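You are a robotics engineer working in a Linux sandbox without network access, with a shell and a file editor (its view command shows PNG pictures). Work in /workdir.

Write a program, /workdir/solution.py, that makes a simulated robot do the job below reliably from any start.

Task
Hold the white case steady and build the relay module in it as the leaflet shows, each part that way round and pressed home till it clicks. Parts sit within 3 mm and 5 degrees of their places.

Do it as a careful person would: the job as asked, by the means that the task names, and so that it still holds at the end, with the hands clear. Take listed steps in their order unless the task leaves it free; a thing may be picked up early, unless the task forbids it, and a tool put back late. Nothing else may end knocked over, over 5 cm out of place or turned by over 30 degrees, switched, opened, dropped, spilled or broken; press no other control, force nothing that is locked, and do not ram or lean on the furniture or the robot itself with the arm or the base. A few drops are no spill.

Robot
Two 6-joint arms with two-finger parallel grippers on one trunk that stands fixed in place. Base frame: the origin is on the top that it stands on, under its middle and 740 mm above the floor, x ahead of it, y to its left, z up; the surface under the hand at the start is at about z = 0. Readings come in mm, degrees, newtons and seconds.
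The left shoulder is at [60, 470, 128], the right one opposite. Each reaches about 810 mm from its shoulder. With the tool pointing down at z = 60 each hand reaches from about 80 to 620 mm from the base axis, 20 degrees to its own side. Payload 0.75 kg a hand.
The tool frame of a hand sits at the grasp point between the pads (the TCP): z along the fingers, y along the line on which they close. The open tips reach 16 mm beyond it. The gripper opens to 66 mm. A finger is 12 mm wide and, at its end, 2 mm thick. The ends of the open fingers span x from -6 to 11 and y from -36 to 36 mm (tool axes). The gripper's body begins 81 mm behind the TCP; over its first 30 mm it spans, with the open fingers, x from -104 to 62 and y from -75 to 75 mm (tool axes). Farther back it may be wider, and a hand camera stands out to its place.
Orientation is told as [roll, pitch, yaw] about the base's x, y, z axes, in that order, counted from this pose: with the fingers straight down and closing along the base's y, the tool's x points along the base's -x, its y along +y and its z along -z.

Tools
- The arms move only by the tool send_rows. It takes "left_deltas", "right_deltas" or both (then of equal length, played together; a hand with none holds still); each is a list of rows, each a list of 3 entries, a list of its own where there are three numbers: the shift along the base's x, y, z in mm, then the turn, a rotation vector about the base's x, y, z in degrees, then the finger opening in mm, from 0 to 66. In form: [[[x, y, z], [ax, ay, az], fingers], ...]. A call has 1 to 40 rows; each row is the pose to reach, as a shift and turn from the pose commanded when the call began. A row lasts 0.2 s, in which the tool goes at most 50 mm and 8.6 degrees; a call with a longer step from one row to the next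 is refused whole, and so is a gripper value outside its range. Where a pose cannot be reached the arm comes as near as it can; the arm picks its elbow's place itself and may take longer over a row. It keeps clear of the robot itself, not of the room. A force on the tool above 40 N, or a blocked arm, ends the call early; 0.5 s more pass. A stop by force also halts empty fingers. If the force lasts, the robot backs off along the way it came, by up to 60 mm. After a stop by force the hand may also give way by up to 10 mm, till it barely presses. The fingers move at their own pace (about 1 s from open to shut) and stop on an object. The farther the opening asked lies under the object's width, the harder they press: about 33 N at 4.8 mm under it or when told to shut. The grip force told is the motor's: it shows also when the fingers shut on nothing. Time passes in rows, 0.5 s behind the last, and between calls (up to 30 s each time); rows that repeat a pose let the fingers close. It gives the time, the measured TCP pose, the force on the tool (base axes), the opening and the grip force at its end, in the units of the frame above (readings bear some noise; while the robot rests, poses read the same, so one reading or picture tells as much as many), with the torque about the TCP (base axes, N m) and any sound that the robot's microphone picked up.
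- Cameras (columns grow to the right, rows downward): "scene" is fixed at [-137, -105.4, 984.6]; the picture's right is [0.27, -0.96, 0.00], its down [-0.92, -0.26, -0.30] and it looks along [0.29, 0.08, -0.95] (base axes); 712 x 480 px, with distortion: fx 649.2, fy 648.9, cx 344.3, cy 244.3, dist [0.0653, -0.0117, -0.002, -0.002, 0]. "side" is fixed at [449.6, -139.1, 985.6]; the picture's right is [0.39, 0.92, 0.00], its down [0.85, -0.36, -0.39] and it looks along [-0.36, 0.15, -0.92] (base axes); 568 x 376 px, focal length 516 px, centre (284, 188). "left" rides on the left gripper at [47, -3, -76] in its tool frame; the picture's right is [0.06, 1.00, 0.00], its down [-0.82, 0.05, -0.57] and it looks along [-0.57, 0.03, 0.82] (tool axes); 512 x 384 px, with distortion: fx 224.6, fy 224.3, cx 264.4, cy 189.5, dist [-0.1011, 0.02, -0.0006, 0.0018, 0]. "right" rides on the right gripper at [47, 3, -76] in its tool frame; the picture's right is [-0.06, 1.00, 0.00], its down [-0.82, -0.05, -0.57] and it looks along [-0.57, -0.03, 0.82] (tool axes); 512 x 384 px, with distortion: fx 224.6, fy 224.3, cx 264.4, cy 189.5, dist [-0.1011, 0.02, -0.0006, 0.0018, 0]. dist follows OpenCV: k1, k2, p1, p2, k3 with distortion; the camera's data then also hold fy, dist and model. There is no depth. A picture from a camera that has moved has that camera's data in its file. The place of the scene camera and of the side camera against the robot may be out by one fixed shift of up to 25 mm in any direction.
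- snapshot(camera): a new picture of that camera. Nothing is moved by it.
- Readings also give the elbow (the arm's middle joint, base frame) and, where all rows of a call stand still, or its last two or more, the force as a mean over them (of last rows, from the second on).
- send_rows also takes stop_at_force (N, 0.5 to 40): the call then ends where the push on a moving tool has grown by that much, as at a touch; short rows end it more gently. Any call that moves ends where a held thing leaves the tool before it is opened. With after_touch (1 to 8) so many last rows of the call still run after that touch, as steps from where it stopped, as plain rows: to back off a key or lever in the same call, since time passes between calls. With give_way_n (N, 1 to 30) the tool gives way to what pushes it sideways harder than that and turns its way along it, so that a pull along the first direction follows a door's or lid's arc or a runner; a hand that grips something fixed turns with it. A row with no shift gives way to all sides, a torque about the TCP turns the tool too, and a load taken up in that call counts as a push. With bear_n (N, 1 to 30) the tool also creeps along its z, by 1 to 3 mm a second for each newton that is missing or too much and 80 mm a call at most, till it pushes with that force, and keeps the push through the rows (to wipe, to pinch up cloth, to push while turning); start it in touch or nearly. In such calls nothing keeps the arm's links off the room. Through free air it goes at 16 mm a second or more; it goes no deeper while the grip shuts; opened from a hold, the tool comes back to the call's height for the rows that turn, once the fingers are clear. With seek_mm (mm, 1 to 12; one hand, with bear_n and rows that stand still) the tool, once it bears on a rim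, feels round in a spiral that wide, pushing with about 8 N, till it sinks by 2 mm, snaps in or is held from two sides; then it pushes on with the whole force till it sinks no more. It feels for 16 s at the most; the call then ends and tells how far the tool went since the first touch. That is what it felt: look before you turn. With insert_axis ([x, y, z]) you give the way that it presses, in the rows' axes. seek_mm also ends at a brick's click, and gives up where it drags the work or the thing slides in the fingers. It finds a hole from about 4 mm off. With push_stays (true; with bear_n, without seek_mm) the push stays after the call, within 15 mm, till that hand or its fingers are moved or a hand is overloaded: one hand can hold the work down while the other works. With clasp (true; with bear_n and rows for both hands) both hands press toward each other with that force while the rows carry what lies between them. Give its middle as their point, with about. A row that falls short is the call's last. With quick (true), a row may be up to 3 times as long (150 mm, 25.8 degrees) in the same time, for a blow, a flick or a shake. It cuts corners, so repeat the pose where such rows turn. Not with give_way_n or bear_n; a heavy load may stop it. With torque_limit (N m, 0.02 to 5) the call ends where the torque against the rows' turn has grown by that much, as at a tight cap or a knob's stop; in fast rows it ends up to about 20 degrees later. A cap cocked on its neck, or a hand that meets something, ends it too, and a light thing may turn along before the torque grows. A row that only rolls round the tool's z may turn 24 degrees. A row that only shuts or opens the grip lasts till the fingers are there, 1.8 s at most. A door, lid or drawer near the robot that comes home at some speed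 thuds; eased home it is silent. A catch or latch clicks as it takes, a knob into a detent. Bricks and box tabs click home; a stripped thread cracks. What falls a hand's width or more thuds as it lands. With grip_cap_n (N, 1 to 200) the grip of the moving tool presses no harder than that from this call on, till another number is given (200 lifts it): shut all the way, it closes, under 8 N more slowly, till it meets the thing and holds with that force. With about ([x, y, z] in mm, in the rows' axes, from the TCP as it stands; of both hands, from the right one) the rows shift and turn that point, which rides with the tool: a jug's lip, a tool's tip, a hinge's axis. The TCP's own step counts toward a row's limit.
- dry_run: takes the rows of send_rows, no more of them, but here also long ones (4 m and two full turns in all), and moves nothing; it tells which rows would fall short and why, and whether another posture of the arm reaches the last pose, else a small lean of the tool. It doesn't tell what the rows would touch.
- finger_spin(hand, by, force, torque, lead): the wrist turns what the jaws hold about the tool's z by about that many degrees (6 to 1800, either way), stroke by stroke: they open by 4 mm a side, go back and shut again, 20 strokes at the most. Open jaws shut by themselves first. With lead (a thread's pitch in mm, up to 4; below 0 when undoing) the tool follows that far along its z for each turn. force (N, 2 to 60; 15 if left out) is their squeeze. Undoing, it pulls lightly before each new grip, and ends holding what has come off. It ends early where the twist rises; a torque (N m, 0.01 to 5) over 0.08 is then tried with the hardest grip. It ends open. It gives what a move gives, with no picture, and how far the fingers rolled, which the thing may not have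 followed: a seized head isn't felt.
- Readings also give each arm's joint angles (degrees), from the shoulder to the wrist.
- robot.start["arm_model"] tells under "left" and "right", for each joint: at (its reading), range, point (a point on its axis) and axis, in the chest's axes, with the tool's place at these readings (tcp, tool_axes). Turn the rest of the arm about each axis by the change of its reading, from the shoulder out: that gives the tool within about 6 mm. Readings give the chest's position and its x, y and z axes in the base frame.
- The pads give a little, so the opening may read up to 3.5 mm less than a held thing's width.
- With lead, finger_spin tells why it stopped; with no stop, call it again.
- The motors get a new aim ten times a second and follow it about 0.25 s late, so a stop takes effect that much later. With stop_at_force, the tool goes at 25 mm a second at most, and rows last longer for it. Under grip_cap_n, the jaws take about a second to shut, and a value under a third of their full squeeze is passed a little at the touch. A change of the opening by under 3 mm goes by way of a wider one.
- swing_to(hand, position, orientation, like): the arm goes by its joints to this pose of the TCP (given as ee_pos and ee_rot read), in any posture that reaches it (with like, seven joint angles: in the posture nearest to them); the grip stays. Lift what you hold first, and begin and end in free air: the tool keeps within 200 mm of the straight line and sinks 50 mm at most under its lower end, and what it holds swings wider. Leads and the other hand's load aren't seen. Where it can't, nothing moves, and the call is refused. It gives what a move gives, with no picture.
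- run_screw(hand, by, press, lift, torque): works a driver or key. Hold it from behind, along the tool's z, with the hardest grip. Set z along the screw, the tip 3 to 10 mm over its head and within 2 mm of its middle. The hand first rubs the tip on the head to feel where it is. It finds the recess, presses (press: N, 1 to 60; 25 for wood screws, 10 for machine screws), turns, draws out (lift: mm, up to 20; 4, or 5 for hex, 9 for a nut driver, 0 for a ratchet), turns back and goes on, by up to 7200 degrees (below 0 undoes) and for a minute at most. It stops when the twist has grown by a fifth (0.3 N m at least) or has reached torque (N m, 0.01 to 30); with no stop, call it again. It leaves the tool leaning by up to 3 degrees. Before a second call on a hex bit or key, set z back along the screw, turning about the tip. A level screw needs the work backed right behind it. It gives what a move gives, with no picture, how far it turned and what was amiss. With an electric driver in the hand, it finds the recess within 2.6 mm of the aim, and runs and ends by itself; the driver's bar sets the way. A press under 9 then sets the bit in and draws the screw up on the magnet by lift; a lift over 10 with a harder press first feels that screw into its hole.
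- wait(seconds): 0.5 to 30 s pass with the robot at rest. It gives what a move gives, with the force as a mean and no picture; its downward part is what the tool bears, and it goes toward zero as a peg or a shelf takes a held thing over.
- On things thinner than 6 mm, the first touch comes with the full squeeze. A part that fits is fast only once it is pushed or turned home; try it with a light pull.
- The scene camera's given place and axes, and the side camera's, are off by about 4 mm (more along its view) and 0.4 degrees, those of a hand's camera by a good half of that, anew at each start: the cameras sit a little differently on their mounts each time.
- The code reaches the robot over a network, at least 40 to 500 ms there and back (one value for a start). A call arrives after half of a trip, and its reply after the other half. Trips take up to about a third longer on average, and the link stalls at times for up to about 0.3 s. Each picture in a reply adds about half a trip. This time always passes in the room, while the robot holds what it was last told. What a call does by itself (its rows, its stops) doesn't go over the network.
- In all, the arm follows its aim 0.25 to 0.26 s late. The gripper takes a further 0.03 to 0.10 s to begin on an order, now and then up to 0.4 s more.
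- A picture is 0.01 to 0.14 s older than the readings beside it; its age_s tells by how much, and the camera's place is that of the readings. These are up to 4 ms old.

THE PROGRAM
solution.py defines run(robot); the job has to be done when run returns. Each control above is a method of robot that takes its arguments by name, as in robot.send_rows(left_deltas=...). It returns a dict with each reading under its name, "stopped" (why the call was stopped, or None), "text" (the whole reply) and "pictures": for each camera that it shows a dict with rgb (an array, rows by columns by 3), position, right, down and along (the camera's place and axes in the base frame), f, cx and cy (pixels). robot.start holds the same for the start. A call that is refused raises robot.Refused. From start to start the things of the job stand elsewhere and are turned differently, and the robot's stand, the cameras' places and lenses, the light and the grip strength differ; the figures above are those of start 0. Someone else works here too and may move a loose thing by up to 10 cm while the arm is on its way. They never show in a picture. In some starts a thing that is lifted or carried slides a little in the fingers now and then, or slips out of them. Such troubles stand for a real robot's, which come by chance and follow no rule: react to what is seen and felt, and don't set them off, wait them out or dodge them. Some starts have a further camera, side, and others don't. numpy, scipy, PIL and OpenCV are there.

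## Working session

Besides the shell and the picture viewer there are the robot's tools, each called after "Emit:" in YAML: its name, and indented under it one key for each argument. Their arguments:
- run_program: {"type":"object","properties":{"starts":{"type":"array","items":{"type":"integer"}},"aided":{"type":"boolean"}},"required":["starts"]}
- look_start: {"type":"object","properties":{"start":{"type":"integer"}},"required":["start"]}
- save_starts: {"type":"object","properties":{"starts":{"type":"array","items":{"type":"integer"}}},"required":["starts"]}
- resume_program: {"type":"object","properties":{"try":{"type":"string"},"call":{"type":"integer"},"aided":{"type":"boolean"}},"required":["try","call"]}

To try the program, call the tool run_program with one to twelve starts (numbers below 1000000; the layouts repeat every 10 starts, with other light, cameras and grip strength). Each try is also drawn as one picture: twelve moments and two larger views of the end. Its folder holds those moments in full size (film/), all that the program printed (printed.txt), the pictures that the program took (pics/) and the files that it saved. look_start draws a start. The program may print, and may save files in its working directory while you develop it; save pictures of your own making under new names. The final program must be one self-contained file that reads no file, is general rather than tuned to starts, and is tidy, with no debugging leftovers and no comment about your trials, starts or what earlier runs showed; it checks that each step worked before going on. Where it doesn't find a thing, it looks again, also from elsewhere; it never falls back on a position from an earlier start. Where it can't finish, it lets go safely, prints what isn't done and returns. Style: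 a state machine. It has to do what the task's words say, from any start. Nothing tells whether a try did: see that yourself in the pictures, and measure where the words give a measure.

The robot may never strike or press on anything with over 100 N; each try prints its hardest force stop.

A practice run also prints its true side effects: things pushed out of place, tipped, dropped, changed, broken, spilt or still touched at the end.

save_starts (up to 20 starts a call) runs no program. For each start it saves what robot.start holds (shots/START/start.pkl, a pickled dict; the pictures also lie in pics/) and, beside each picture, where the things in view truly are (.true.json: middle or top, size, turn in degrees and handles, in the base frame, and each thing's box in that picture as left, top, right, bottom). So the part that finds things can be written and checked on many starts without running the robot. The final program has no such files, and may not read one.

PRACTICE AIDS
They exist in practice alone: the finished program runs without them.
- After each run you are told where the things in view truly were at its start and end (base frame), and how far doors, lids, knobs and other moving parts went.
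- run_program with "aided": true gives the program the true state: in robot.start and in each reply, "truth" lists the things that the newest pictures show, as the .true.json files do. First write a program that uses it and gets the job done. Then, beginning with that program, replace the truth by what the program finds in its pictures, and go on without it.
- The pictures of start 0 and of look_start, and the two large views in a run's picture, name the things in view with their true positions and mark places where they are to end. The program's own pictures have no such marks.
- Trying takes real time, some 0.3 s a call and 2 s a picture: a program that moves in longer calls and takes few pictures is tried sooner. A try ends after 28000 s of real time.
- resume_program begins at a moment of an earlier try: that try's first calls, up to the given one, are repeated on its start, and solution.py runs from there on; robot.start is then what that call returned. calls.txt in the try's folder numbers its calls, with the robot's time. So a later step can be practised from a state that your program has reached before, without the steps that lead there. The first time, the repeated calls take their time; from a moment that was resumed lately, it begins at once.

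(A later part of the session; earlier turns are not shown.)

```bash
cd /workdir; cat src/k_job.py
```

```text
# ----------------------------------------------------------------------------
# The job, as a state machine.
# ----------------------------------------------------------------------------

State = Enum('State', 'SURVEY FIND CHOOSE MAKE_ROOM RELAY SET_DOWN HOLD PICK ALIGN PRESS RELEASE RECOVER FINISH END')
TRIES_A_STEP = 10


class Job(Worker):
    """Each state is a method that does its work, checks it, and returns the next state."""

    def __init__(self, robot):
        super().__init__(robot)
        self.state, self.step, self.plan, self.target = State.SURVEY, STEPS[0], Plan(), None
        self.done, self.pressed_again = {}, []
        self.tries = self.misfits = self.slides = self.relays = self.clicks_before = self.pops_before = 0
        self.trouble = None

    def run(self):
        while self.state is not State.END:
            try:
                self.state = getattr(self, 'on_' + self.state.name.lower())()
            except Trouble as trouble:
                print(f'{self.state.name}: {trouble}')
                self.tries, self.trouble = self.tries + 1, trouble
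                self.spurn(trouble)
                self.state = State.END if self.tries > TRIES_A_STEP + 4 else State.RECOVER
        undone = [step.name for step in STEPS if step.name not in self.done]
        undone += ['a part that came loose again'] * self.is_any_loose()
        print('Not done: ' + ', '.join(undone) if undone else 'The module is built.')

    @property
    def part(self):
        return self.plan.take.thing

    def spurn(self, trouble):
        """Marks the grasps that have led to a trouble, so that the next plan prefers others."""
        if self.state in (State.ALIGN, State.PRESS) and (isinstance(trouble, Blocked) or self.misfits > 1):
            self.spurned += [self.plan.take.grasp, self.plan.hold.grasp]
        elif self.latest and isinstance(trouble, Blocked):
            self.spurned += [self.latest.grasp]
        self.latest = None

    def has_clicked(self):
        """Whether the part has clicked; a latch that lets go and takes again also clicks."""
        clicks, pops = self.link.clicks - self.clicks_before, self.link.pops - self.pops_before
        return clicks > pops or (clicks > 0 and self.offset(self.step, self.part)[0] < 3)

    def is_any_loose(self):
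        return self.link.clicks - self.link.pops < len(self.done)

    def next_step(self):
        """The leaflet's next step; but where a latch has let go, an earlier one to press home again."""
        done = [step for step in STEPS if step.name in self.done]
        if self.is_any_loose() and not any(map(self.load, self.arms.values())):
            stack = [step for step in done[::-1] if not step.is_sideways]
            open_to_press = stack[:1] + ([step for step in done[::-1] if step.is_sideways] if 'hood' in self.done else stack)
            for step in open_to_press:
                if step.name not in self.pressed_again:
                    return step
        return next((step for step in STEPS if step.name not in self.done), None)

    def parts_for(self, step):
        """The parts that would do for a step."""
        part = self.done.get(step.name) or self.load(self.arms[step.hand]) or self.things.get(step.name)
        spare = [plug for plug in self.plugs if plug not in self.done.values()]
        return [part] if part else [plug for plug in spare if plug.host] or spare

    def clear_hands(self):
        for arm in sorted(self.arms.values(), key=lambda arm: arm is self.holder):
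            if arm is self.holder:
                self.free_case()
            self.rest(arm)

    def on_survey(self):
        for arm in self.arms.values():
            self.rest(arm)
            self.calibrate(arm)
        self.find_leaflet(self.overviews())
        return State.FIND

    def on_find(self):
        """Finds whatever has no known place."""
        self.clear_hands()
        views = self.overviews()
        for kind in dict.fromkeys(thing.kind for thing in self.lost()):
            self.find([thing for thing in self.lost() if thing.kind == kind], views)
        board, rails = self.things['board'], self.things['rails']
        if rails.place is None:
            rails.put(None, above(board.pose(), -board.floor))
        return State.CHOOSE

    def on_choose(self):
        if self.tries > TRIES_A_STEP:
            return State.FINISH
        if self.lost():
            return State.FIND
        step = self.step = self.next_step()
        if step is None:
            return State.FINISH
        if self.berth is None:
            self.berth = self.case.pose().copy()
        parts = self.parts_for(step)
        self.plan = self.best_plan(step, parts)
        if any(self.load(arm) and (arm.hand != step.hand or self.misfits > 2 or self.plan.score < ENOUGH / 3)
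               for arm in self.arms.values()):
            return State.SET_DOWN
        if self.plan.score < ENOUGH and not isinstance(parts[0].host, Arm):
            room = self.room_for([step])
            if room < ENOUGH / (1 + self.slides) and self.slides < 4:
                alike = [other for other in STEPS if other.kind == step.kind and other.name not in self.done]
                self.target = self.roomier_place(alike or [step]) or self.roomier_place([step])
                if self.target:
                    return State.MAKE_ROOM
            if room > (2 + self.relays) * self.plan.score and self.relays < 4 and parts[0].host is not self.case:
                self.target = self.handier_place(step, parts, self.plan.score)
                if self.target:
                    return State.RELAY
        if not self.plan.take:
            raise Trouble(f'there is no room to put the {step.name} in')
        return State.HOLD

    def on_make_room(self):
        place, hold = self.target
        self.clear_hands()
        self.hold_case(hold)
        self.slides += 1
        self.slide_case(place)
        return State.CHOOSE

    def on_relay(self):
        pick, host, place = self.target
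        self.clear_hands()
        self.pick(pick)
        self.relays += 1
        self.lay(pick.thing, host, place)
        return State.CHOOSE

    def on_set_down(self):
        """Lays a part that is badly held on the table, to take it afresh."""
        self.clear_hands()
        for part in filter(None, map(self.load, self.arms.values())):
            self.lay(part, *self.spare_place(part))
        self.misfits = 0
        return State.CHOOSE

    def on_hold(self):
        if self.plan.hold is not self.hold:
            self.clear_hands()
            self.hold_case(self.plan.hold)
        return State.PICK

    def on_pick(self):
        step, part = self.step, self.part
        self.clicks_before, self.pops_before = self.link.clicks, self.link.pops
        if part.host is self.case:
            self.pressed_again.append(step.name)
            self.grasp(self.plan.take)
            part.put(self.arms[step.hand], inverse(self.arms[step.hand].pose) @ part.pose(self.arms[step.hand]))
            return State.PRESS
        if not isinstance(part.host, Arm):
            if step.hides_case:
                self.preview(step, self.plan.take.grasp)
            self.pick(self.plan.take)
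        return State.ALIGN

    def on_align(self):
        self.line_up(self.step, self.part)
        return State.PRESS

    def on_press(self):
        step, part = self.step, self.part
        (self.press_sideways if step.is_sideways else self.press_down)(step, part, self.has_clicked)
        if not (self.has_clicked() or step.name in self.done):
            self.misfits += 1
            raise Trouble(f'the {part.name} did not click home')
        return State.RELEASE

    def on_release(self):
        step, part, arm = self.step, self.part, self.part.host
        part.put(self.case, step.home)
        self.done[step.name] = part
        self.tries = self.misfits = self.slides = self.relays = 0
        self.spurned = []
        if not self.is_any_loose():
            self.pressed_again = []
        self.let_go(arm, GRIPS[step.kind])
        self.check_seat(arm, step, part)
        return State.CHOOSE

    def on_recover(self):
        """Takes stock after a trouble: what is still held, and what has to be looked for."""
        self.link.call('wait', seconds=1)
        for arm in self.arms.values():
            part = self.load(arm)
            if part and arm.gap < GRIPS[part.kind].width / 2:
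                if self.is_near_home(self.step, part, 3):
                    part.put(self.case, self.step.short_of_home(self.offset(self.step, part)[0]))
                else:
                    part.fall()
            elif part and self.done.get(self.step.name) is part:
                return State.RELEASE
        for arm in self.arms.values():
            if arm is not self.holder:
                self.retreat(arm, self.step)
        if self.hold and (any(self.hold.grasp is grasp for grasp in self.spurned) or not self.hold.grip.is_met_by(self.holder.gap)):
            self.clear_hands()
        if isinstance(self.trouble, Missing):
            thing = self.trouble.thing
            (thing.root() if self.tries % 2 or thing.host is self.case else thing).astray = True
        if self.case.astray and not self.done:
            self.berth = None
        return State.CHOOSE

    def on_finish(self):
        if any(map(self.load, self.arms.values())):
            return State.SET_DOWN
        self.clear_hands()
        if self.berth is not None and self.case.place is not None and self.is_astray(self.case.pose()) and self.slides < 6:
            self.target = self.way_back()
            if self.target:
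                return State.MAKE_ROOM
        return State.END


def run(robot):
    Job(robot).run()
```

```bash
cd /workdir; cat src/j_work.py src/i_plan.py
```

```text
# ----------------------------------------------------------------------------
# The handwork: taking hold, lining up, pressing home and letting go.
# ----------------------------------------------------------------------------


def squared(place, planned):
    """A place in the hand, as the pads correct it: centred between them, and flat on both."""
    x, _, z, _, pitch, _ = to_twist(inverse(PAD) @ place @ inverse(planned) @ PAD)
    return PAD @ shift(x, 0, z) @ turn(y=pitch) @ inverse(PAD) @ planned


class Worker(Planner):
    def sight(self, arm, thing, grasp):
        """Looks at a thing that the hand is about to grasp, and makes sure that it still lies there."""
        root, planned = thing.root(), thing.pose()
        self.go(arm, viewpoint(planned @ grasp), OPEN)
        self.spot(self.look(arm), root)
        if norm(step_between(planned, thing.pose())) > 15:
            raise Moved(root)

    def grasp(self, option):
        """Shuts the fingers on a thing, by sight."""
        arm, thing, grip, grasp = self.arms[option.hand], option.thing, option.grip, option.grasp
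        self.latest = option
        self.sight(arm, thing, grasp)
        height = thing.shape.high[2] - grip.tips_z + 7
        arm.slide(above(thing.pose(arm) @ grasp, height), grip.opening)
        view = self.look(arm)
        self.track(view, thing.root(), NEAR)
        if thing.host:
            self.track(view, thing, STEADY)
        arm.settle(above(thing.pose(arm) @ grasp, height), 1.5, tries=2)
        arm.slide(above(thing.pose(arm) @ grasp, 1.0), speed=8)
        arm.settle(thing.pose(arm) @ grasp, 0.8, tries=3)
        arm.check(arm.grip(0))
        if not grip.is_met_by(arm.gap):
            self.let_go(arm, grip)
            raise Missing(thing)

    def let_go(self, arm, grip):
        arm.relax()
        arm.grip(grip.opening)
        arm.rise(STANDOFF)

    def hold_case(self, hold):
        self.grasp(hold)
        self.hold = hold

    def free_case(self):
        hold, self.hold = self.hold, None
        if hold:
            self.let_go(self.arms[hold.hand], hold.grip)

    def slide_case(self, place):
        """Draws the held case over the table."""
        arm, grasp = self.arms[self.hold.hand], inverse(self.case.pose()) @ self.holder.pose
        goal = place @ grasp
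        arm.slide(goal, speed=4, free=False)
        for _ in range(3):
            arm.aim_at(stepped(arm.aim, 0.7 * step_between(arm.pose, goal) * [1, 1, 0, 0, 0, 1]), speed=3, rest=1, free=False)
        reached = arm.pose @ inverse(grasp)
        self.case.put(None, upright(*reached[:2, 3], 0, yaw_of(reached)))
        self.free_case()
        self.spot(self.look(arm), self.case)

    def pick(self, take):
        arm, part = self.arms[take.hand], take.thing
        self.grasp(take)
        part.put(arm, squared(inverse(arm.pose) @ part.pose(arm), inverse(take.grasp)))
        arm.slide(above(arm.pose, 12), speed=5)
        self.leave(arm, STANDOFF - 12)
        self.watch(self.look(arm), part, JUST_TAKEN)

    def lay(self, part, host, place):
        """Sets a held part down, on the table or on another thing."""
        arm = part.host

        def goal(height):
            return above((host.pose(arm) if host else np.eye(4)) @ place @ inverse(part.place), height)

        self.go(arm, goal(STANDOFF))
        view = self.look(arm)
        self.watch(view, part)
        if host:
            self.spot(view, host.root())
        arm.slide(goal(7))
        arm.settle(goal(6), 1.5, tries=2)
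        arm.slide(goal(-2), speed=3, free=False)
        part.put(host, place)
        part.floor = 0.0
        self.let_go(arm, GRIPS[part.kind])

    def aligned(self, step, part, gap):
        """The tool's pose with the held part so far short of its home."""
        return above(self.case.pose(part.host), -0.6 * step.is_sideways) @ step.short_of_home(gap) @ inverse(part.place)

    def offset(self, step, part):
        """Where the held part is from its home: along the way in, across it, and turned."""
        error = step_between(step.home, inverse(self.case.pose(part.host)) @ part.pose())
        along = error[:3] @ step.axis
        return -along, error[:3] - along * step.axis, error[3:]

    def push_axis(self, step):
        return self.case.pose(self.arms[step.hand])[:3, :3] @ step.axis

    def preview(self, step, grasp):
        """Sights the case with the empty hand, from where it will hold a part that hides it."""
        arm, before = self.arms[step.hand], step.short_of_home(step.depth + 3) @ grasp
        self.go(arm, above(self.case.pose() @ before, 40), OPEN)
        self.spot(self.look(arm), self.case)
        arm.slide(above(self.case.pose(arm) @ before, 12))
        self.track(self.look(arm), self.case, NEAR)

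    def keep_in_sight(self, step, part):
        """Follows the held part, and the case as far as the part leaves it in sight."""
        view = self.look(part.host)
        self.watch(view, part)
        if not step.hides_case:
            return self.track(view, self.case, STEADY)
        found = self.measure(view, self.case, STEADY)
        if found.count > 60 and found.support > GOOD_FIT:
            self.note(view, self.case, found, charted=False)

    def line_up(self, step, part):
        arm = part.host
        self.go(arm, above(self.aligned(step, part, step.depth + 8), 35))
        view = self.look(arm)
        self.watch(view, part)
        if not step.hides_case:
            self.spot(view, self.case)
        arm.slide(self.aligned(step, part, step.depth + 8), speed=10)
        for tolerance in (0.7, 0.7, 0.7, 0.9, 1.2, 1.6):
            self.keep_in_sight(step, part)
            gap, across, turned = self.offset(step, part)
            if gap < step.depth + 4.5 and norm(across) < tolerance and norm(turned) < 1.5 * tolerance:
                return
            arm.settle(self.aligned(step, part, step.depth + 3), 0.5, self.push_axis(step), tries=3)
        raise Trouble(f'the {part.name} would not line up')

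    def press_down(self, step, part, has_clicked):
        """Presses a part that is lined up; where it sits on a rim, the hand feels round for the way in."""
        arm, axis = part.host, self.push_axis(step)
        if self.offset(step, part)[0] > 3:
            arm.slide(self.aligned(step, part, 1.0), speed=3, free=False)
        for force in (7, 14, 22):
            if has_clicked() or (force > 7 and self.offset(step, part)[0] > step.depth - 2):
                break
            arm.check(arm.aim_at(arm.aim_to_push(self.aligned(step, part, 0), force * axis), speed=4, rest=1, free=False))
        if not has_clicked():
            arm.play([arm.aim] * 3, free=False, bear_n=18, seek_mm=4, insert_axis=axis.tolist())

    def press_sideways(self, step, part, has_clicked):
        """Pushes a plug in, ever harder, while the other hand pushes back as hard."""
        arm, holder = part.host, self.holder
        stand, first = holder.joints, self.case.pose(arm)
        if self.offset(step, part)[0] > 6:
            arm.slide(self.aligned(step, part, 5.0), speed=3, free=False)
        for push in PLUG_PUSHES:
            self.keep_in_sight(step, part)
            gap, across, turned = self.offset(step, part)
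            if has_clicked() or norm(across) > 4 or norm(turned) > 6 or norm(step_between(first, self.case.pose(arm))) > 18:
                break
            force = push * self.push_axis(step)
            self.link.ramp({arm: arm.aim_to_push(self.aligned(step, part, max(gap - 2, 0)), force + 0.7 * DOWN),
                            holder: holder.aim_to_stand(stand, -force, part.pose()[:3, 3])})
        self.link.ramp({arm: arm.aim_to_stand(arm.joints), holder: holder.aim_to_stand(holder.joints)}, speed=8)
        self.keep_in_sight(step, part)

    def check_seat(self, arm, step, part):
        """Looks whether a part that was let go sits in its place; if not, it counts as loose."""
        view = self.look(arm)
        self.track(view, self.case, NEAR)
        found = self.measure(view, part, CLOSE)
        error = step_between(self.case.pose(arm) @ step.home, found.seen)
        if found.support > GOOD_FIT and (norm(error[:3]) > 3 or norm(error[3:]) > 5):
            print(f'the {part.name} does not seem to sit right')

    def is_near_home(self, step, part, margin):
        if self.case.place is None or part.kind != step.kind:
            return False
        gap, across, _ = self.offset(step, part)
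        return -margin < gap < step.depth + margin / 2 and norm(across) < margin

    def retreat(self, arm, step):
        """Takes a hand away from whatever it touches; a part that has not gone home is drawn out again."""
        part = self.load(arm)
        arm.relax()
        if not part:
            arm.grip(min(arm.gap + 14, OPEN))
        elif self.is_near_home(step, part, 25):
            axis = (part.pose() @ inverse(step.home))[:3, :3] @ step.axis
            goal = shift(*axis * -(step.depth + 8)) @ arm.pose
            arm.slide(goal, speed=4, free=False)
            arm.settle(goal, 2.0, tries=3)
        self.leave(arm, min(STANDOFF, 130 - arm.pose[2, 3]))
# ----------------------------------------------------------------------------
# Planning: the grasps and holds that leave both arms most room.
# ----------------------------------------------------------------------------

STANDOFF = 50.0
PLUG_PUSHES = (6, 9, 12, 15, 18, 21)
ROOMY, ENOUGH = 16.0, 5.0
CASE_SHIFTS = [(0, 0)] + [(r * np.cos(a), r * np.sin(a)) for r in (18, 33, 50, 68, 86)
                          for a in np.radians([0, -30, 30, -60, 60, -90, 90, 180])]
FEET = np.array([[0.0, 0, 0], [60, 470, 0], [60, -470, 0]])
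CASE_TURNS = (0, -10, 10, -19, 19)
SPARE_SPOTS = [(x, y) for x in (90, 140, 40, 190, 290) for y in (-130, -180, -230, -280, 130, 180, 230)]


def viewpoint(grasp):
    """Where the hand first looks at what it is going to grasp."""
    return above(grasp @ shift(z=-45), 18)


def way_in(grasp):
    return [grasp, above(grasp, STANDOFF), viewpoint(grasp)]


@dataclass
class Option:
    """One way for a hand to take a part or to hold the case."""
    score: float
    hand: str
    grip: Grip
    grasp: np.ndarray
    thing: Thing
    balls: np.ndarray    # the room that the arm takes meanwhile


@dataclass
class Plan:
    score: float = 0.0
    take: Option = None
    hold: Option = None


def best_first(options):
    return sorted(options, key=lambda option: -option.score)


def paired(takes, holds):
    """The take and the hold that leave most room, also between the two arms."""
    best, takes = Plan(), best_first(takes)[:24]
    for hold in best_first(holds):
        for take in itertools.takewhile(lambda take: take.score * hold.score / ROOMY > best.score, takes):
            gap = min(1.5 * (ball_gaps(take.balls, hold.balls).min() + 2 - ARM_GAP), ROOMY)
            best = best_first([best, Plan(take.score * hold.score * gap / ROOMY ** 2, take, hold)])[0]
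    return best


@contextmanager
def supposing(thing, place, host=None):
    """Lets a thing lie elsewhere, in thought."""
    real = thing.host, thing.place
    thing.host, thing.place = host, place
    try:
        yield
    finally:
        thing.host, thing.place = real


class Planner(Bench):
    def __init__(self, robot):
        super().__init__(robot)
        self.spurned, self.latest = [], None

    def weigh(self, hand, grip, thing, choices, shared=None, force=None):
        """Scores choices of (grasp, cost, poses that it needs) by their least gap; fingers need less than the rest.

        The first so many poses are shared with the other arm; a force is made in the first one.
        """
        solved = [(*choice, postures) for choice in choices if len(postures := postures_for(hand, choice[2])) == len(choice[2])]
        if not solved:
            return []
        grasps, costs, poses, postures = map(np.array, zip(*solved))
        room, finger = Room(hand, HAND_BALLS, self.boxes([thing])), np.r_[TIP_BALLS, ROOT_BALLS]
        fingers = np.r_[both_fingers(finger, grip.width), both_fingers(finger, grip.opening)]
        balls, weights = placed(poses, fingers), np.where(fingers[:, 2] > -20, 8, 3)
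        gaps = np.minimum(box_gaps(balls, room.boxes), ball_gaps(balls, room.balls) - 3) * weights
        slack = np.minimum(np.abs(postures[..., 4]) - 8, np.minimum(postures - JOINT_LOW, JOINT_HIGH - postures).min(axis=2) - 3)
        clear = room.clearance(postures.reshape(-1, 6)).reshape(slack.shape)
        scores = np.min([gaps.min(axis=2), 2.5 * slack, clear], axis=(0, 2)).clip(0, ROOMY)
        scores *= 1 - costs - 0.012 * np.maximum(60 - postures[:, 0, 2], 0)
        options = []
        for score, grasp, joints in zip(scores, grasps, postures):
            if score > 0:
                aims = [] if force is None else [joints[0] + bend(hand, joints[0], force)]
                taken = arm_balls(hand, [*joints[:shared], *aims], hand_balls(grip.opening)).reshape(-1, 4)
                taken = taken[np.linalg.norm(taken[:, :2] - self.case.pose()[:2, 3], axis=1) < 280]
                score *= 0.4 ** sum(np.allclose(grasp, other) for other in self.spurned)
                options.append(Option(score, hand, grip, grasp, thing, taken))
        return best_first(options)

    def leeway(self, option):
        """How freely the robot, which keeps its hands off its own feet, lets a hand take a thing where it lies."""
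        pose, opening = option.thing.pose() @ option.grasp, option.grip.opening
        balls = placed(pose, hand_balls(opening))
        gap = min(box_gaps(balls, BASE_PLATES).min(), ball_gaps(balls, POST_BALLS[:2]).min() - 4)
        inward = unit(min(FEET - pose[:3, 3] * [1, 1, 0], key=norm)) + DOWN / 2
        for margin, share in ((8, 1.0), (3, 0.5), (0, 0.2)):
            if gap > margin + 26 or (gap > margin and self.arms[option.hand].may_reach(shift(*margin * inward) @ pose, opening)):
                return share
        return 0.0

    def allowed(self, options):
        """The options that the robot allows, scored by their leeway, until enough of them have full leeway."""
        found, free = [], 0
        for option in best_first(options):
            share = self.leeway(option) if free < 12 else 0.0
            option.score, free = share * option.score, free + (share == 1)
            found += [option] * (share > 0)
        return best_first(found)

    def push(self, step):
        """The force that a step needs sideways."""
        return PLUG_PUSHES[3] * self.case.pose()[:3, :3] @ step.axis if step.is_sideways else None

    def takes(self, step, part=None):
        """Ways to bring a part home."""
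        grip, case = GRIPS[step.kind], self.case.pose()
        before = case @ step.short_of_home(step.depth + 8)
        in_hand = part is not None and isinstance(part.host, Arm)
        choices = [(grasp, cost, [case @ step.home @ grasp, before @ grasp, above(before @ grasp, 35)]
                    + (way_in(part.pose() @ grasp) if part and not in_hand else []))
                   for grasp, cost in ([(inverse(part.place), 0)] if in_hand else grip.grasps())]
        options = self.weigh(step.hand, grip, part, choices, force=self.push(step))
        return self.allowed(options) if part and not in_hand and part.root() is not self.case else options

    def picks(self, part):
        """Ways for either hand to take a part, only to lay it elsewhere."""
        options = []
        for hand, grip in itertools.product(HANDS, [GRIPS[part.kind]] + LENGTHWISE * (part.kind == 'plug')):
            choices = [(grasp, cost + 0.4 * (grip in LENGTHWISE), way_in(part.pose() @ grasp)) for grasp, cost in grip.grasps()]
            options += self.weigh(hand, grip, part, choices)
        return self.allowed(options)[:6]

    def ear_holds(self, hand, *places, force=None):
        grip = GRIPS[hand + ' ear']
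        choices = [(grasp, cost / 3, [pose for place in places for pose in way_in(place @ grasp)]) for grasp, cost in grip.grasps()]
        return self.weigh(hand, grip, self.case, choices, 1, force)

    def holds(self, step):
        return self.ear_holds(OTHER[step.hand], self.case.pose(), force=-self.push(step) if step.is_sideways else None)

    def best_plan(self, step, parts):
        """The best plan for a step; the present hold is kept where it will do."""
        takes = [take for part in parts for take in self.takes(step, part)]
        if self.hold and self.hold.hand != step.hand and not step.is_sideways:
            plan = paired(takes, [self.hold])
            if plan.score > 0.6 * self.hold.score:
                return plan
        return paired(takes, self.holds(step)) if takes else Plan()

    def is_clear(self, thing, margin):
        """Whether a thing, with what sits in it, keeps a margin from all else."""
        own = [other for other in self.known() if other.root() is thing]
        balls = np.concatenate([placed(other.pose() @ inverse(other.place), other.balls()) for other in own])
        fixed = np.r_[POST_BALLS, BASE_BALLS]
        return min(box_gaps(balls, BASE_PLATES + self.boxes(own)).min(), ball_gaps(balls, fixed).min()) > margin

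    def room_for(self, steps, floor=0.0):
        """The least score that the case's place allows the steps; it stops counting at a floor."""
        least = ROOMY
        for step in steps:
            takes = self.takes(step) if least > floor else []
            least = min(least, paired(takes, self.holds(step)).score if takes and takes[0].score > floor else 0)
        return least

    def roomier_place(self, steps):
        """A place for the case near its first one where the steps have more room, and a hold to slide it there."""
        here, best, most = self.case.pose(), None, max(1.5 * self.room_for(steps), ENOUGH / 2)
        places = [stepped(self.berth, np.array([x, y, 0, 0, 0, yaw])) for x, y in CASE_SHIFTS for yaw in CASE_TURNS]
        for place in sorted(places, key=lambda place: norm(step_between(here, place) * [1, 1, 1, 1, 1, 1.8])):
            if best and most > ENOUGH * (1.2 if self.is_astray(place) else 2):
                continue
            with supposing(self.case, place):
                score = self.room_for(steps, most) if self.is_clear(self.case, 10) else 0
            if score > most and (hold := self.sliding_hold(place)):
                best, most = (place, hold), 1.2 * score
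        return best

    def sliding_hold(self, place):
        holds = [hold for hand in HANDS for hold in self.ear_holds(hand, self.case.pose(), place)]
        return best_first(holds)[0] if holds else None

    def is_astray(self, place):
        """Whether a place is too far from the case's first one to leave the case there."""
        step = step_between(self.berth, place)
        return norm(step[:2]) > 37 or abs(step[5]) > 23

    def way_back(self):
        """A free place for the case, nearer to its first one, and a hold to slide it there."""
        for share in (0.15, 0.3, 0.0, 0.45):
            place = stepped(self.berth, share * step_between(self.berth, self.case.pose()))
            with supposing(self.case, place):
                is_free = self.is_clear(self.case, 5)
            if is_free and (hold := self.sliding_hold(place)):
                return place, hold
        return None

    def free_places(self, part):
        """Where a part may be laid, as host and place, spot by spot: a plug on the fitted hood, or else on the table."""
        hood, here, yaws = self.things['hood'], part.pose(), range(0, 360, 30)
        if part.kind == 'plug' and hood.host is self.case and not any(plug.host is hood for plug in self.plugs):
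            yield [(hood, upright(-22, 0, hood.shape.high[2], yaw)) for yaw in yaws]
        for spot in sorted(SPARE_SPOTS, key=lambda spot: norm(here[:2, 3] - spot)):
            places = []
            for place in [upright(*spot, 0, yaw_of(here) + yaw) for yaw in yaws]:
                with supposing(part, place):
                    places += [(None, place)] * bool(self.is_clear(part, 30))
            yield places

    def laying(self, pick, host, place):
        """The score for laying a part down with the grasp that took it."""
        part = pick.thing
        with supposing(part, place, host):
            options = self.weigh(pick.hand, pick.grip, part, [(pick.grasp, 0, way_in(part.pose() @ pick.grasp))])
        return options[0].score if options else 0.0

    def spare_place(self, part):
        """A place where the hand can lay what it holds."""
        pick = Option(ROOMY, part.host.hand, GRIPS[part.kind], inverse(part.place), part, NO_BALLS)
        for places in self.free_places(part):
            best = max(places, key=lambda place: self.laying(pick, *place), default=None)
            if best and self.laying(pick, *best) > ENOUGH:
                return best
        raise Trouble(f'there is no room to lay the {part.name} down')

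    def handier_place(self, step, parts, score):
        """A way to take one of the parts, the most awkward first, and a place from which it is easier to bring home."""
        holds, most, best = self.holds(step), 1.5 * score, None
        for picks in sorted(filter(None, map(self.picks, parts)), key=lambda picks: picks[0].score):
            part = picks[0].thing
            for places in self.free_places(part):
                for host, place in places:
                    with supposing(part, place, host):
                        onward = paired(self.takes(step, part), holds).score
                    for pick in picks if onward > most else []:
                        score = onward * pick.score * self.laying(pick, host, place) / ROOMY ** 2
                        if score > most:
                            most, best = score, (pick, host, place)
                if best and most > 0.3 * picks[0].score * self.room_for([step]) / ROOMY:
                    break
            if best:
                return best
        return None
```

```bash
cd /workdir; cat src/h_job.py src/g_things.py
```

```text
# ----------------------------------------------------------------------------
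# The bench: what is where, how the arms get about, and how things are found.
# ----------------------------------------------------------------------------

OTHER = {'left': 'right', 'right': 'left'}
REST_POSES = {'left': pointing((285, 300, 215), -45), 'right': pointing((230, -290, 230), 45)}
LOOKOUT_HEIGHT = 150.0
SCAN = [(x, y) for x in (190, 60, -60, 300) for y in (0, -150, 170, -300, 310)]
TABLE = (150, 0), (260, 420)
WIDE = ([4, 4, 6, 2.5, 2.5, 2], 22)
NEAR = ([3, 3, 3, 1.5, 1.5, 1.5], 14)
STEADY = ([1.5, 1.5, 1.5, 0.2, 0.2, 0.5], 9)
CLOSE = ([1.2, 1.2, 1.2, 0.7, 0.7, 0.7], 7)
JUST_TAKEN = ([0.6, 0.3, 0.8, 0.3, 0.6, 0.3], 6)
HELD_STILL = ([0.15, 0.1, 0.15, 0.1, 0.2, 0.1], 4)
HELD_LOOSE = ([3, 0.2, 5, 0.3, 6, 0.3], 22)
ALL_YAWS = np.arange(0, 360, 12.0)
LOOKALIKES = {'plug': (90, 180, 270), 'orange': (), 'blue': (), 'converter': (), 'fuse': ()}
GOOD_FIT, GOOD_FIND = 0.5, 0.42
SURE_FIND = {'plug': 0.58, 'hood': 0.62, 'tray': 0.5}


class Missing(Trouble):
    """A thing is not where it should be."""

    def __init__(self, thing):
        super().__init__(f'the {thing.name} is not where it was')
        self.thing = thing


class Moved(Trouble):
    """A thing was found near where it should be."""

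    def __init__(self, thing):
        super().__init__(f'the {thing.name} has moved')
        self.thing = thing


def above(pose, height):
    return shift(z=height) @ pose


class Bench:
    def __init__(self, robot):
        self.link = Link(robot)
        self.arms = self.link.arms
        self.chart = Chart(self.arms)
        self.things = {kind: Thing(kind, kind) for kind in ('tray', 'case', 'board', 'hood', 'leaflet', 'rails')}
        self.case, self.tray = self.things['case'], self.things['tray']
        for name, (x, y) in TRAY_PLACES.items():
            self.things[name] = Thing(name, name.split()[0], shift(x, y, 5), self.tray)
        self.plugs = [Thing(f'plug {k + 1}', 'plug') for k in range(4)]
        self.things.update({plug.name: plug for plug in self.plugs})
        self.hold = self.berth = None

    @property
    def holder(self):
        return self.hold and self.arms[self.hold.hand]

    def lost(self):
        return [thing for thing in self.things.values()
                if (thing.place is None or thing.astray) and thing.kind not in ('leaflet', 'rails')]

    def known(self):
        return [thing for thing in self.things.values() if thing.root().place is not None]

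    def load(self, arm):
        return next((thing for thing in self.things.values() if thing.host is arm), None)

    def group(self, thing):
        """The shapes of a thing and of all that sits in it, with their places in its frame."""
        return [(thing.shape, np.eye(4))] + [(part.shape, part.place) for part in self.things.values() if part.host is thing]

    # -- getting about ---------------------------------------------------------

    def load_balls(self, arm):
        return self.load(arm).balls() if self.load(arm) else NO_BALLS

    def boxes(self, without=()):
        return [box for thing in self.known() if thing not in without and not isinstance(thing.host, Arm)
                for box in thing.boxes()]

    def room(self, arm, opening=None):
        other = self.arms[OTHER[arm.hand]]
        others = arm_balls(other.hand, other.joints, np.r_[hand_balls(other.gap), self.load_balls(other)])
        return Room(arm.hand, hand_balls(max(arm.gap, opening or 0)), self.boxes(), others + [0, 0, 0, ARM_GAP],
                    self.load_balls(arm))

    def go(self, arm, pose, opening=None):
        """Takes the hand to a pose in free air."""
        goal, opening = None if pose is None else reachable(arm.hand, pose), None if self.load(arm) else opening
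        path = None if goal is None else self.room(arm, opening).route(arm.joints, goal)
        if path is None:
            raise Blocked(f'no free way for the {arm.hand} arm')
        arm.travel(path, opening)

    def rest(self, arm):
        if norm(step_between(arm.pose, REST_POSES[arm.hand])) > 30:
            self.go(arm, REST_POSES[arm.hand], OPEN)

    def leave(self, arm, height):
        """Takes the hand up; where something is in the way there, to wherever it has more room."""
        room = self.room(arm)
        upward = postures_for(arm.hand, [above(arm.pose, rise) for rise in np.arange(6, height, 6)], arm.joints)
        gaps = room.clearance([arm.joints, *upward])
        if gaps.min() > min(gaps[0], 12) - 2:
            arm.rise(height)
        elif len(path := room.way_out(arm.joints)) > 1:
            arm.follow(spaced(path), speed=10)

    def lookout(self, arm, point, height=LOOKOUT_HEIGHT):
        """A roomy pose, near the arm's posture, from which its camera sees a point on the table."""
        room, best = self.room(arm, None if self.load(arm) else OPEN), (-np.inf, None)
        for yaw, pitch in itertools.product(range(-180, 180, 20), (10, -10, -25)):
            pose = pointing((*point, 10), yaw, pitch) @ shift(15, 0, -height)
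            joints = reachable(arm.hand, pose)
            if joints is not None and joints[4] > 20:
                gap = room.clearance(joints)[0]
                score = min(gap, 50) - 0.1 * abs(joints[5]) - 0.03 * norm(joints - arm.joints) + 0.3 * pitch
                best = max(best, (score if gap > 20 else -np.inf, pose), key=lambda pair: pair[0])
        return best[1]

    # -- looking ---------------------------------------------------------------

    def snapshot(self, camera):
        return View(self.link.call('snapshot', camera=camera)['pictures'][camera])

    def overviews(self):
        """A new view from each fixed camera."""
        views = {camera: self.snapshot(camera) for camera in self.link.fixed_cameras}
        for camera, view in views.items():
            view.eye = Eye(self.chart, camera, view.given)
        return list(views.values())

    def look(self, arm):
        view = self.snapshot(arm.hand)
        view.eye = Eye(self.chart, arm.hand, view.given, arm)
        view.fingers = [(shape, inverse(arm.mount)) for shape in finger_shapes(arm.gap)]
        return view

    def calibrate(self, arm):
        """Finds how the hand's camera sits against the open fingers."""
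        view = self.snapshot(arm.hand)
        arm.given_mount = inverse(arm.read_pose) @ view.given
        tips, roots = finger_shapes(arm.gap)
        guess = inverse(arm.given_mount)
        found = fit(view, [(tips, np.eye(4))], guess, [2, 2, 3, 0.25, 0.25, 0.25], [(roots, guess)],
                    pivot=arm.given_mount, reach=14)
        arm.mount = inverse(found.pose) if found.support > 0.7 else arm.given_mount
        return found.support > 0.7

    def measure(self, view, thing, level, guess=None):
        """Fits a thing near where it is expected."""
        camera, arm, (doubt, reach) = inverse(view.pose), view.eye.arm, level
        others = [(other.shape, camera @ other.pose(arm)) for other in self.known()
                  if thing not in (other, other.host) and other.shape and other.kind != 'leaflet']
        guess = camera @ (thing.pose(arm) if guess is None else guess)
        pivot = inverse(thing.place) @ PAD if isinstance(thing.host, Arm) else None
        found = fit(view, self.group(thing), guess, doubt, others, pivot, camera[:3, 2], reach)
        if reach > 10 and pivot is None:
            found = fit(view, self.group(thing), found.pose, CLOSE[0], others, up=camera[:3, 2], reach=CLOSE[1])
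        found.seen = view.pose @ found.pose
        return found

    def colours(self, view):
        if view.colours is None:
            loads = [(load.shape, inverse(view.pose) @ load.pose()) for load in map(self.load, self.arms.values()) if load]
            balls = [arm_balls(arm.hand, arm.joints, hand_balls(arm.gap))
                     for arm in self.arms.values() if arm is not view.eye.arm]
            view.colours = Colours(view, loads, np.concatenate([POST_BALLS, *balls]))
        return view.colours

    def rate(self, view, thing, guess):
        """Fits a thing near a guess, and tells how well edges and colours bear that out."""
        found = self.measure(view, thing, WIDE, guess)
        pattern = pattern_of(self.group(thing), inverse(found.pose)[:3, 3], -thing.floor, 400)
        found.quality = min(found.support, 1.2) * self.colours(view).scores(pattern, found.pose)[0]
        return found

    def rate_all_ways(self, view, thing, guess):
        """The best fit among the ways round in which a thing looks much alike."""
        found = [self.rate(view, thing, guess)]
        if found[0].quality > 0.2:
            level = upright(*found[0].seen[:2, 3], guess[2, 3], yaw_of(found[0].seen))
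            found += [self.rate(view, thing, level @ turn(z=angle)) for angle in LOOKALIKES.get(thing.kind, (180,))]
        return max(found, key=lambda one: one.quality)

    def is_taken(self, thing, pose):
        """Whether another thing is known to lie there."""
        centre = np.r_[apply(pose, [*thing.shape.middle[:2], 6]), 0.0]
        boxes = [box for other in self.known() if other.root() is not thing and other.kind != 'rails'
                 and not isinstance(other.host, Arm) for box in other.boxes()]
        return box_gaps(centre[None], boxes)[0] < 6

    def search(self, view, thing, middle, reach, yaws=ALL_YAWS, count=3):
        """The likeliest places of a thing that lies on the table, the best first."""
        guesses = candidates(self.colours(view), self.group(thing), shift(z=thing.floor), middle, reach, yaws, count)
        guesses = [(score, pose) for score, pose in guesses if not self.is_taken(thing, pose)]
        rate = self.rate_all_ways if yaws is ALL_YAWS else self.rate
        found = [rate(view, thing, pose) for score, pose in guesses if score > max(0.5, guesses[0][0] - 0.25)]
        return sorted(found, key=lambda one: -one.quality)

    def note(self, view, thing, found, charted=True):
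        """Takes a fit for true."""
        arm = view.eye.arm
        if isinstance(thing.host, Arm):
            thing.place = arm.mount @ found.pose
        elif thing.host:
            thing.place = inverse(thing.host.pose(arm)) @ view.pose @ found.pose
        else:
            sighting = Sighting(view, found.pose)
            if charted:
                self.chart.add(thing, sighting)
            if arm:
                thing.seen[arm] = sighting

    def track(self, view, thing, level):
        """Follows a thing that should be very near where it was last seen."""
        found = self.measure(view, thing, level)
        if found.support < GOOD_FIT and level is not WIDE:
            found = self.measure(view, thing, WIDE)
        if found.support < GOOD_FIT:
            raise Missing(thing)
        self.note(view, thing, found, charted=False)

    def watch(self, view, part, level=HELD_STILL):
        """Follows a held part, which can only slide and tip between the pads."""
        found, slid = self.measure(view, part, level), False
        if found.support < 0.55:
            loose = self.measure(view, part, HELD_LOOSE)
            slid = loose.support > max(found.support + 0.2, GOOD_FIT)
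            found = loose if slid else found
        if slid or level is not HELD_STILL:
            self.note(view, part, found)
        return found

    def spot(self, view, thing):
        """Finds a thing again that should lie about where it was."""
        found = [(self.rate_all_ways if thing.kind == 'plug' else self.rate)(view, thing, thing.pose())]
        if found[0].quality < 0.62:
            found += self.search(view, thing, thing.pose()[:2, 3], 40, yaw_of(thing.pose()) + np.arange(-24, 25, 8), 2)
        best = max(found, key=lambda one: one.quality)
        if best.quality < (0.6 if best.support > 0.65 else 1) * GOOD_FIND:
            raise Missing(thing)
        self.note(view, thing, best)

    def look_round(self, things, point):
        """Looks round a point with the nearer free hand, for things of one kind."""
        for arm in sorted(self.arms.values(), key=lambda arm: (bool(self.load(arm)), norm(shoulder(arm.hand)[:2] - point))):
            pose = self.lookout(arm, point)
            if pose is not None:
                self.go(arm, pose, OPEN)
                view, things = self.look(arm), list(things)
                for found in self.search(view, things[0], point, 130, count=5 + len(things)):
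                    if things and found.quality > SURE_FIND.get(things[0].kind, GOOD_FIND) and not self.is_taken(things[0], found.seen):
                        self.note(view, things.pop(0), found)
                return

    def find(self, things, views):
        """Finds things of one kind by a hand's camera: where the fixed cameras suggest, else all over the table."""
        points = [(0.5, thing.pose()[:2, 3]) for thing in things if thing.place is not None]
        for thing in things:
            thing.put(None, None)
        hints = [(found, view) for view in views for found in self.search(view, things[0], *TABLE, count=3 + len(things))]
        points += [(found.quality, found.seen[:2, 3]) for found, _ in hints] + [(0.25, np.array(spot, float)) for spot in SCAN]
        tried = []
        for point in [point for quality, point in sorted(points, key=lambda pair: -pair[0]) if quality >= 0.25]:
            left = [thing for thing in things if thing.place is None]
            if left and all(norm(point - other) > 35 for other in tried + [t.place[:2, 3] for t in things if t not in left]):
                tried.append(point)
                self.look_round(left, point)
        for thing, view in itertools.product(things, views):
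            if thing.place is None:
                raise Trouble(f'the {thing.name} is nowhere to be seen')
            for found in [found for found, source in hints if source is view]:
                error = step_between(thing.pose(), view.pose @ found.pose)
                if found.quality > GOOD_FIND and norm(error[:2]) < 20 + norm(thing.shape.high) / 2 and norm(error[3:]) < 15:
                    self.chart.confirm(thing, Sighting(view, found.pose))
                    break

    def find_leaflet(self, views):
        leaflet = self.things['leaflet']
        found = [(found, view) for view in views
                 for found in self.search(view, leaflet, (450, 0), (170, 220), np.arange(-132, -47, 6.0))]
        best, view = max(found, key=lambda pair: pair[0].quality, default=(None, None))
        if best and best.quality > GOOD_FIND:
            self.note(view, leaflet, best)
        return leaflet.place is not None
# ----------------------------------------------------------------------------
# The things of the job, and the leaflet's steps. A thing's x is the case's long
# axis, away from the red corner; its y points to the back; z is up.
# ----------------------------------------------------------------------------

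DOWN, TO_BACK, TO_FRONT = np.array([0.0, 0, -1]), np.array([0.0, 1, 0]), np.array([0.0, -1, 0])
BOARD_Z = 8.0
SOCKET_Z = BOARD_Z + 4.4
HOOD_Z = BOARD_Z + 1.6
PLUG_Z = BOARD_Z + 7.5
RAIL_HEIGHT = 12.0

TRAY_PLACES = {'orange relay 1': (-71.2, 30), 'blue relay 1': (-23.2, 30), 'blue relay 2': (24.8, 30),
               'orange relay 2': (72.8, 30), 'radio': (-75, -30), 'converter': (-31, -30),
               'fuse': (7, -30), 'display': (67, -30)}


@dataclass(eq=False)
class Grip:
    """Where the fingers take a thing, in its frame."""
    width: float
    opening: float       # before and after the hold
    middle: tuple        # x and y of the pads
    tips_z: float
    yaws: tuple          # directions in which the hand may face
    pitches: tuple       # leans of the hand, the best first

    def grasps(self):
        """Every grasp, with a small cost for being less handy."""
        return [(grasp_pose(self, yaw, pitch), 0.03 * rank) for yaw in self.yaws for rank, pitch in enumerate(self.pitches)]

    def is_met_by(self, gap):
        return abs(gap - self.width + 1) < 3.5


@dataclass
class Step:
    """One part's way home, in the case's frame."""
    name: str
    kind: str
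    hand: str
    home: np.ndarray
    axis: np.ndarray
    depth: float         # from meeting the rim to home

    @property
    def is_sideways(self):
        return self.axis is not DOWN

    @property
    def hides_case(self):
        return self.kind in ('board', 'hood')

    def short_of_home(self, gap):
        return shift(*-self.axis * gap) @ self.home


LEANS = (0, -6, -12, -18, -24, -30, -36, 8, 16, 24)
GRIPS = {
    'left ear': Grip(24, 44, (-89.3, 0), 4.0, (0, 180), (-45, -50, -40, -54, -34, -28, -22, 22, 28, 34)),
    'right ear': Grip(24, 44, (89.3, 0), 4.0, (180, 0), (-45, -50, -40, -54, -34, -28, -22, 22, 28, 34)),
    'board': Grip(14, 30, (5.6, 0), 14.0, (90, -90), LEANS + (30,)),
    'hood': Grip(56, 66, (0, 0), 26.0, (0, 180), LEANS + (30,)),
    'orange': Grip(29, 43, (0, 0), 17.0, (0, 180), LEANS),
    'blue': Grip(29, 43, (0, 0), 17.0, (0, 180), LEANS),
    'converter': Grip(32, 46, (0, 0), 15.0, (0, 180), LEANS),
    'radio': Grip(32, 46, (0, 0), 17.0, (0, 180), LEANS),
    'fuse': Grip(22, 36, (0, 0), 15.0, (0, 180), LEANS),
    'display': Grip(38, 52, (0, 0), 9.5, (0, 180), LEANS),
    'plug': Grip(22, 36, (0, -5), 4.0, (90, -90), LEANS),
}
LENGTHWISE = [Grip(26, 36, (x, 0), 4.0, (0, 180, -10, 10, 170, -170), (-36, 24, 32)) for x in (-5, 5)]
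STEPS = (
    [Step('board', 'board', 'left', shift(z=BOARD_Z), DOWN, 14 - BOARD_Z)]
    + [Step(name, name.split()[0], 'right', shift(x, 0, SOCKET_Z), DOWN, 5.5)
       for name, x in (('orange relay 1', -63), ('blue relay 1', -46), ('blue relay 2', -29),
                       ('orange relay 2', -12), ('converter', 27), ('fuse', 63), ('radio', 46))]
    + [Step('hood', 'hood', 'left', shift(z=HOOD_Z), DOWN, 36),
       Step('display', 'display', 'right', shift(36, 0, HOOD_Z + 41), DOWN, 7)]
    + [Step('front left plug', 'plug', 'right', upright(-36, -47.3, PLUG_Z, 0), TO_BACK, 8),
       Step('front right plug', 'plug', 'left', upright(36, -47.3, PLUG_Z, 0), TO_BACK, 8),
       Step('back right plug', 'plug', 'left', upright(36, 47.3, PLUG_Z, 180), TO_FRONT, 8),
       Step('back left plug', 'plug', 'right', upright(-36, 47.3, PLUG_Z, 180), TO_FRONT, 8)])

BULKS = {
    'case': [(-80, 80, -46, 46, 0, 14), (-102, 102, -12, 12, 0, 14)],
    'board': [(-76.5, 76.5, -42.5, 42.5, 0, 1.6), (-72.5, 71, -18, 18, 0, 10.1), (-1.4, 12.6, -20, 20, 0, 31.7)]
    + [(x - 13, x + 13, y - 7, y + 7, 0, 20.4) for x in (-36, 36) for y in (-35.5, 35.5)],
    'rails': [(-50, 50, -48, 48, 0, 12)],
}


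def grasp_pose(grip, yaw, pitch):
    """The tool's pose in the thing's frame."""
    tool = pointing((0, 0, 0), yaw, pitch)
    pad, corners = apply(tool, [3.0, 0, 10]), apply(tool, [[-1.8, 0, 16], [8.4, 0, 16]])
    return shift(grip.middle[0] - pad[0], grip.middle[1] - pad[1], grip.tips_z - corners[:, 2].min()) @ tool


class Thing:
    """A thing lies by itself, sits in another, or is held by an arm: its host."""

    def __init__(self, name, kind, place=None, host=None):
        self.name, self.kind, self.shape = name, kind, SHAPES.get(kind)
        self.floor = RAIL_HEIGHT if kind == 'board' else 0.0
        self.put(host, place)

    def put(self, host, place):
        self.host, self.place = host, place
        self.seen, self.site, self.astray = {}, None, False

    def fall(self):
        """It has left the hand, and has to be looked for below it."""
        pose = self.pose()
        self.put(None, upright(*pose[:2, 3], 0, yaw_of(pose)))
        self.floor, self.astray = 0.0, True

    def pose(self, arm=None):
        """Its pose; for an arm, as that arm's camera last saw it."""
        if isinstance(self.host, Thing):
            return self.host.pose(arm) @ self.place
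        if self.host:
            return self.host.pose @ self.place
        return self.seen[arm].pose() if arm in self.seen else self.place

    def root(self):
        return self.host.root() if isinstance(self.host, Thing) else self

    def bulk(self):
        if self.kind in BULKS:
            return [(np.array(b[::2], float), np.array(b[1::2], float)) for b in BULKS[self.kind]]
        return [(self.shape.low, self.shape.high)]

    def boxes(self):
        if self.kind == 'leaflet':
            sheet = self.pose() @ shift(0, -96, 0) @ turn(x=62)
            return [(sheet, np.array([-210.0, 0, -120]), np.array([210.0, 300, 0]))]
        return [(self.pose(), low, high) for low, high in self.bulk()]

    def balls(self):
        """Balls that fill it, in its host's frame."""
        found = []
        for low, high in self.bulk():
            radius = np.clip((high - low).min() / 2, 5, 12)
            inset = np.minimum(0.75 * radius, (high - low) / 2)
            ticks = [np.linspace(a, b, int(np.ceil((b - a) / 28)) + 1) for a, b in zip(low + inset, high - inset)]
            found += [[*centre, radius] for centre in itertools.product(*ticks)]
        return placed(self.place, np.array(found))
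```

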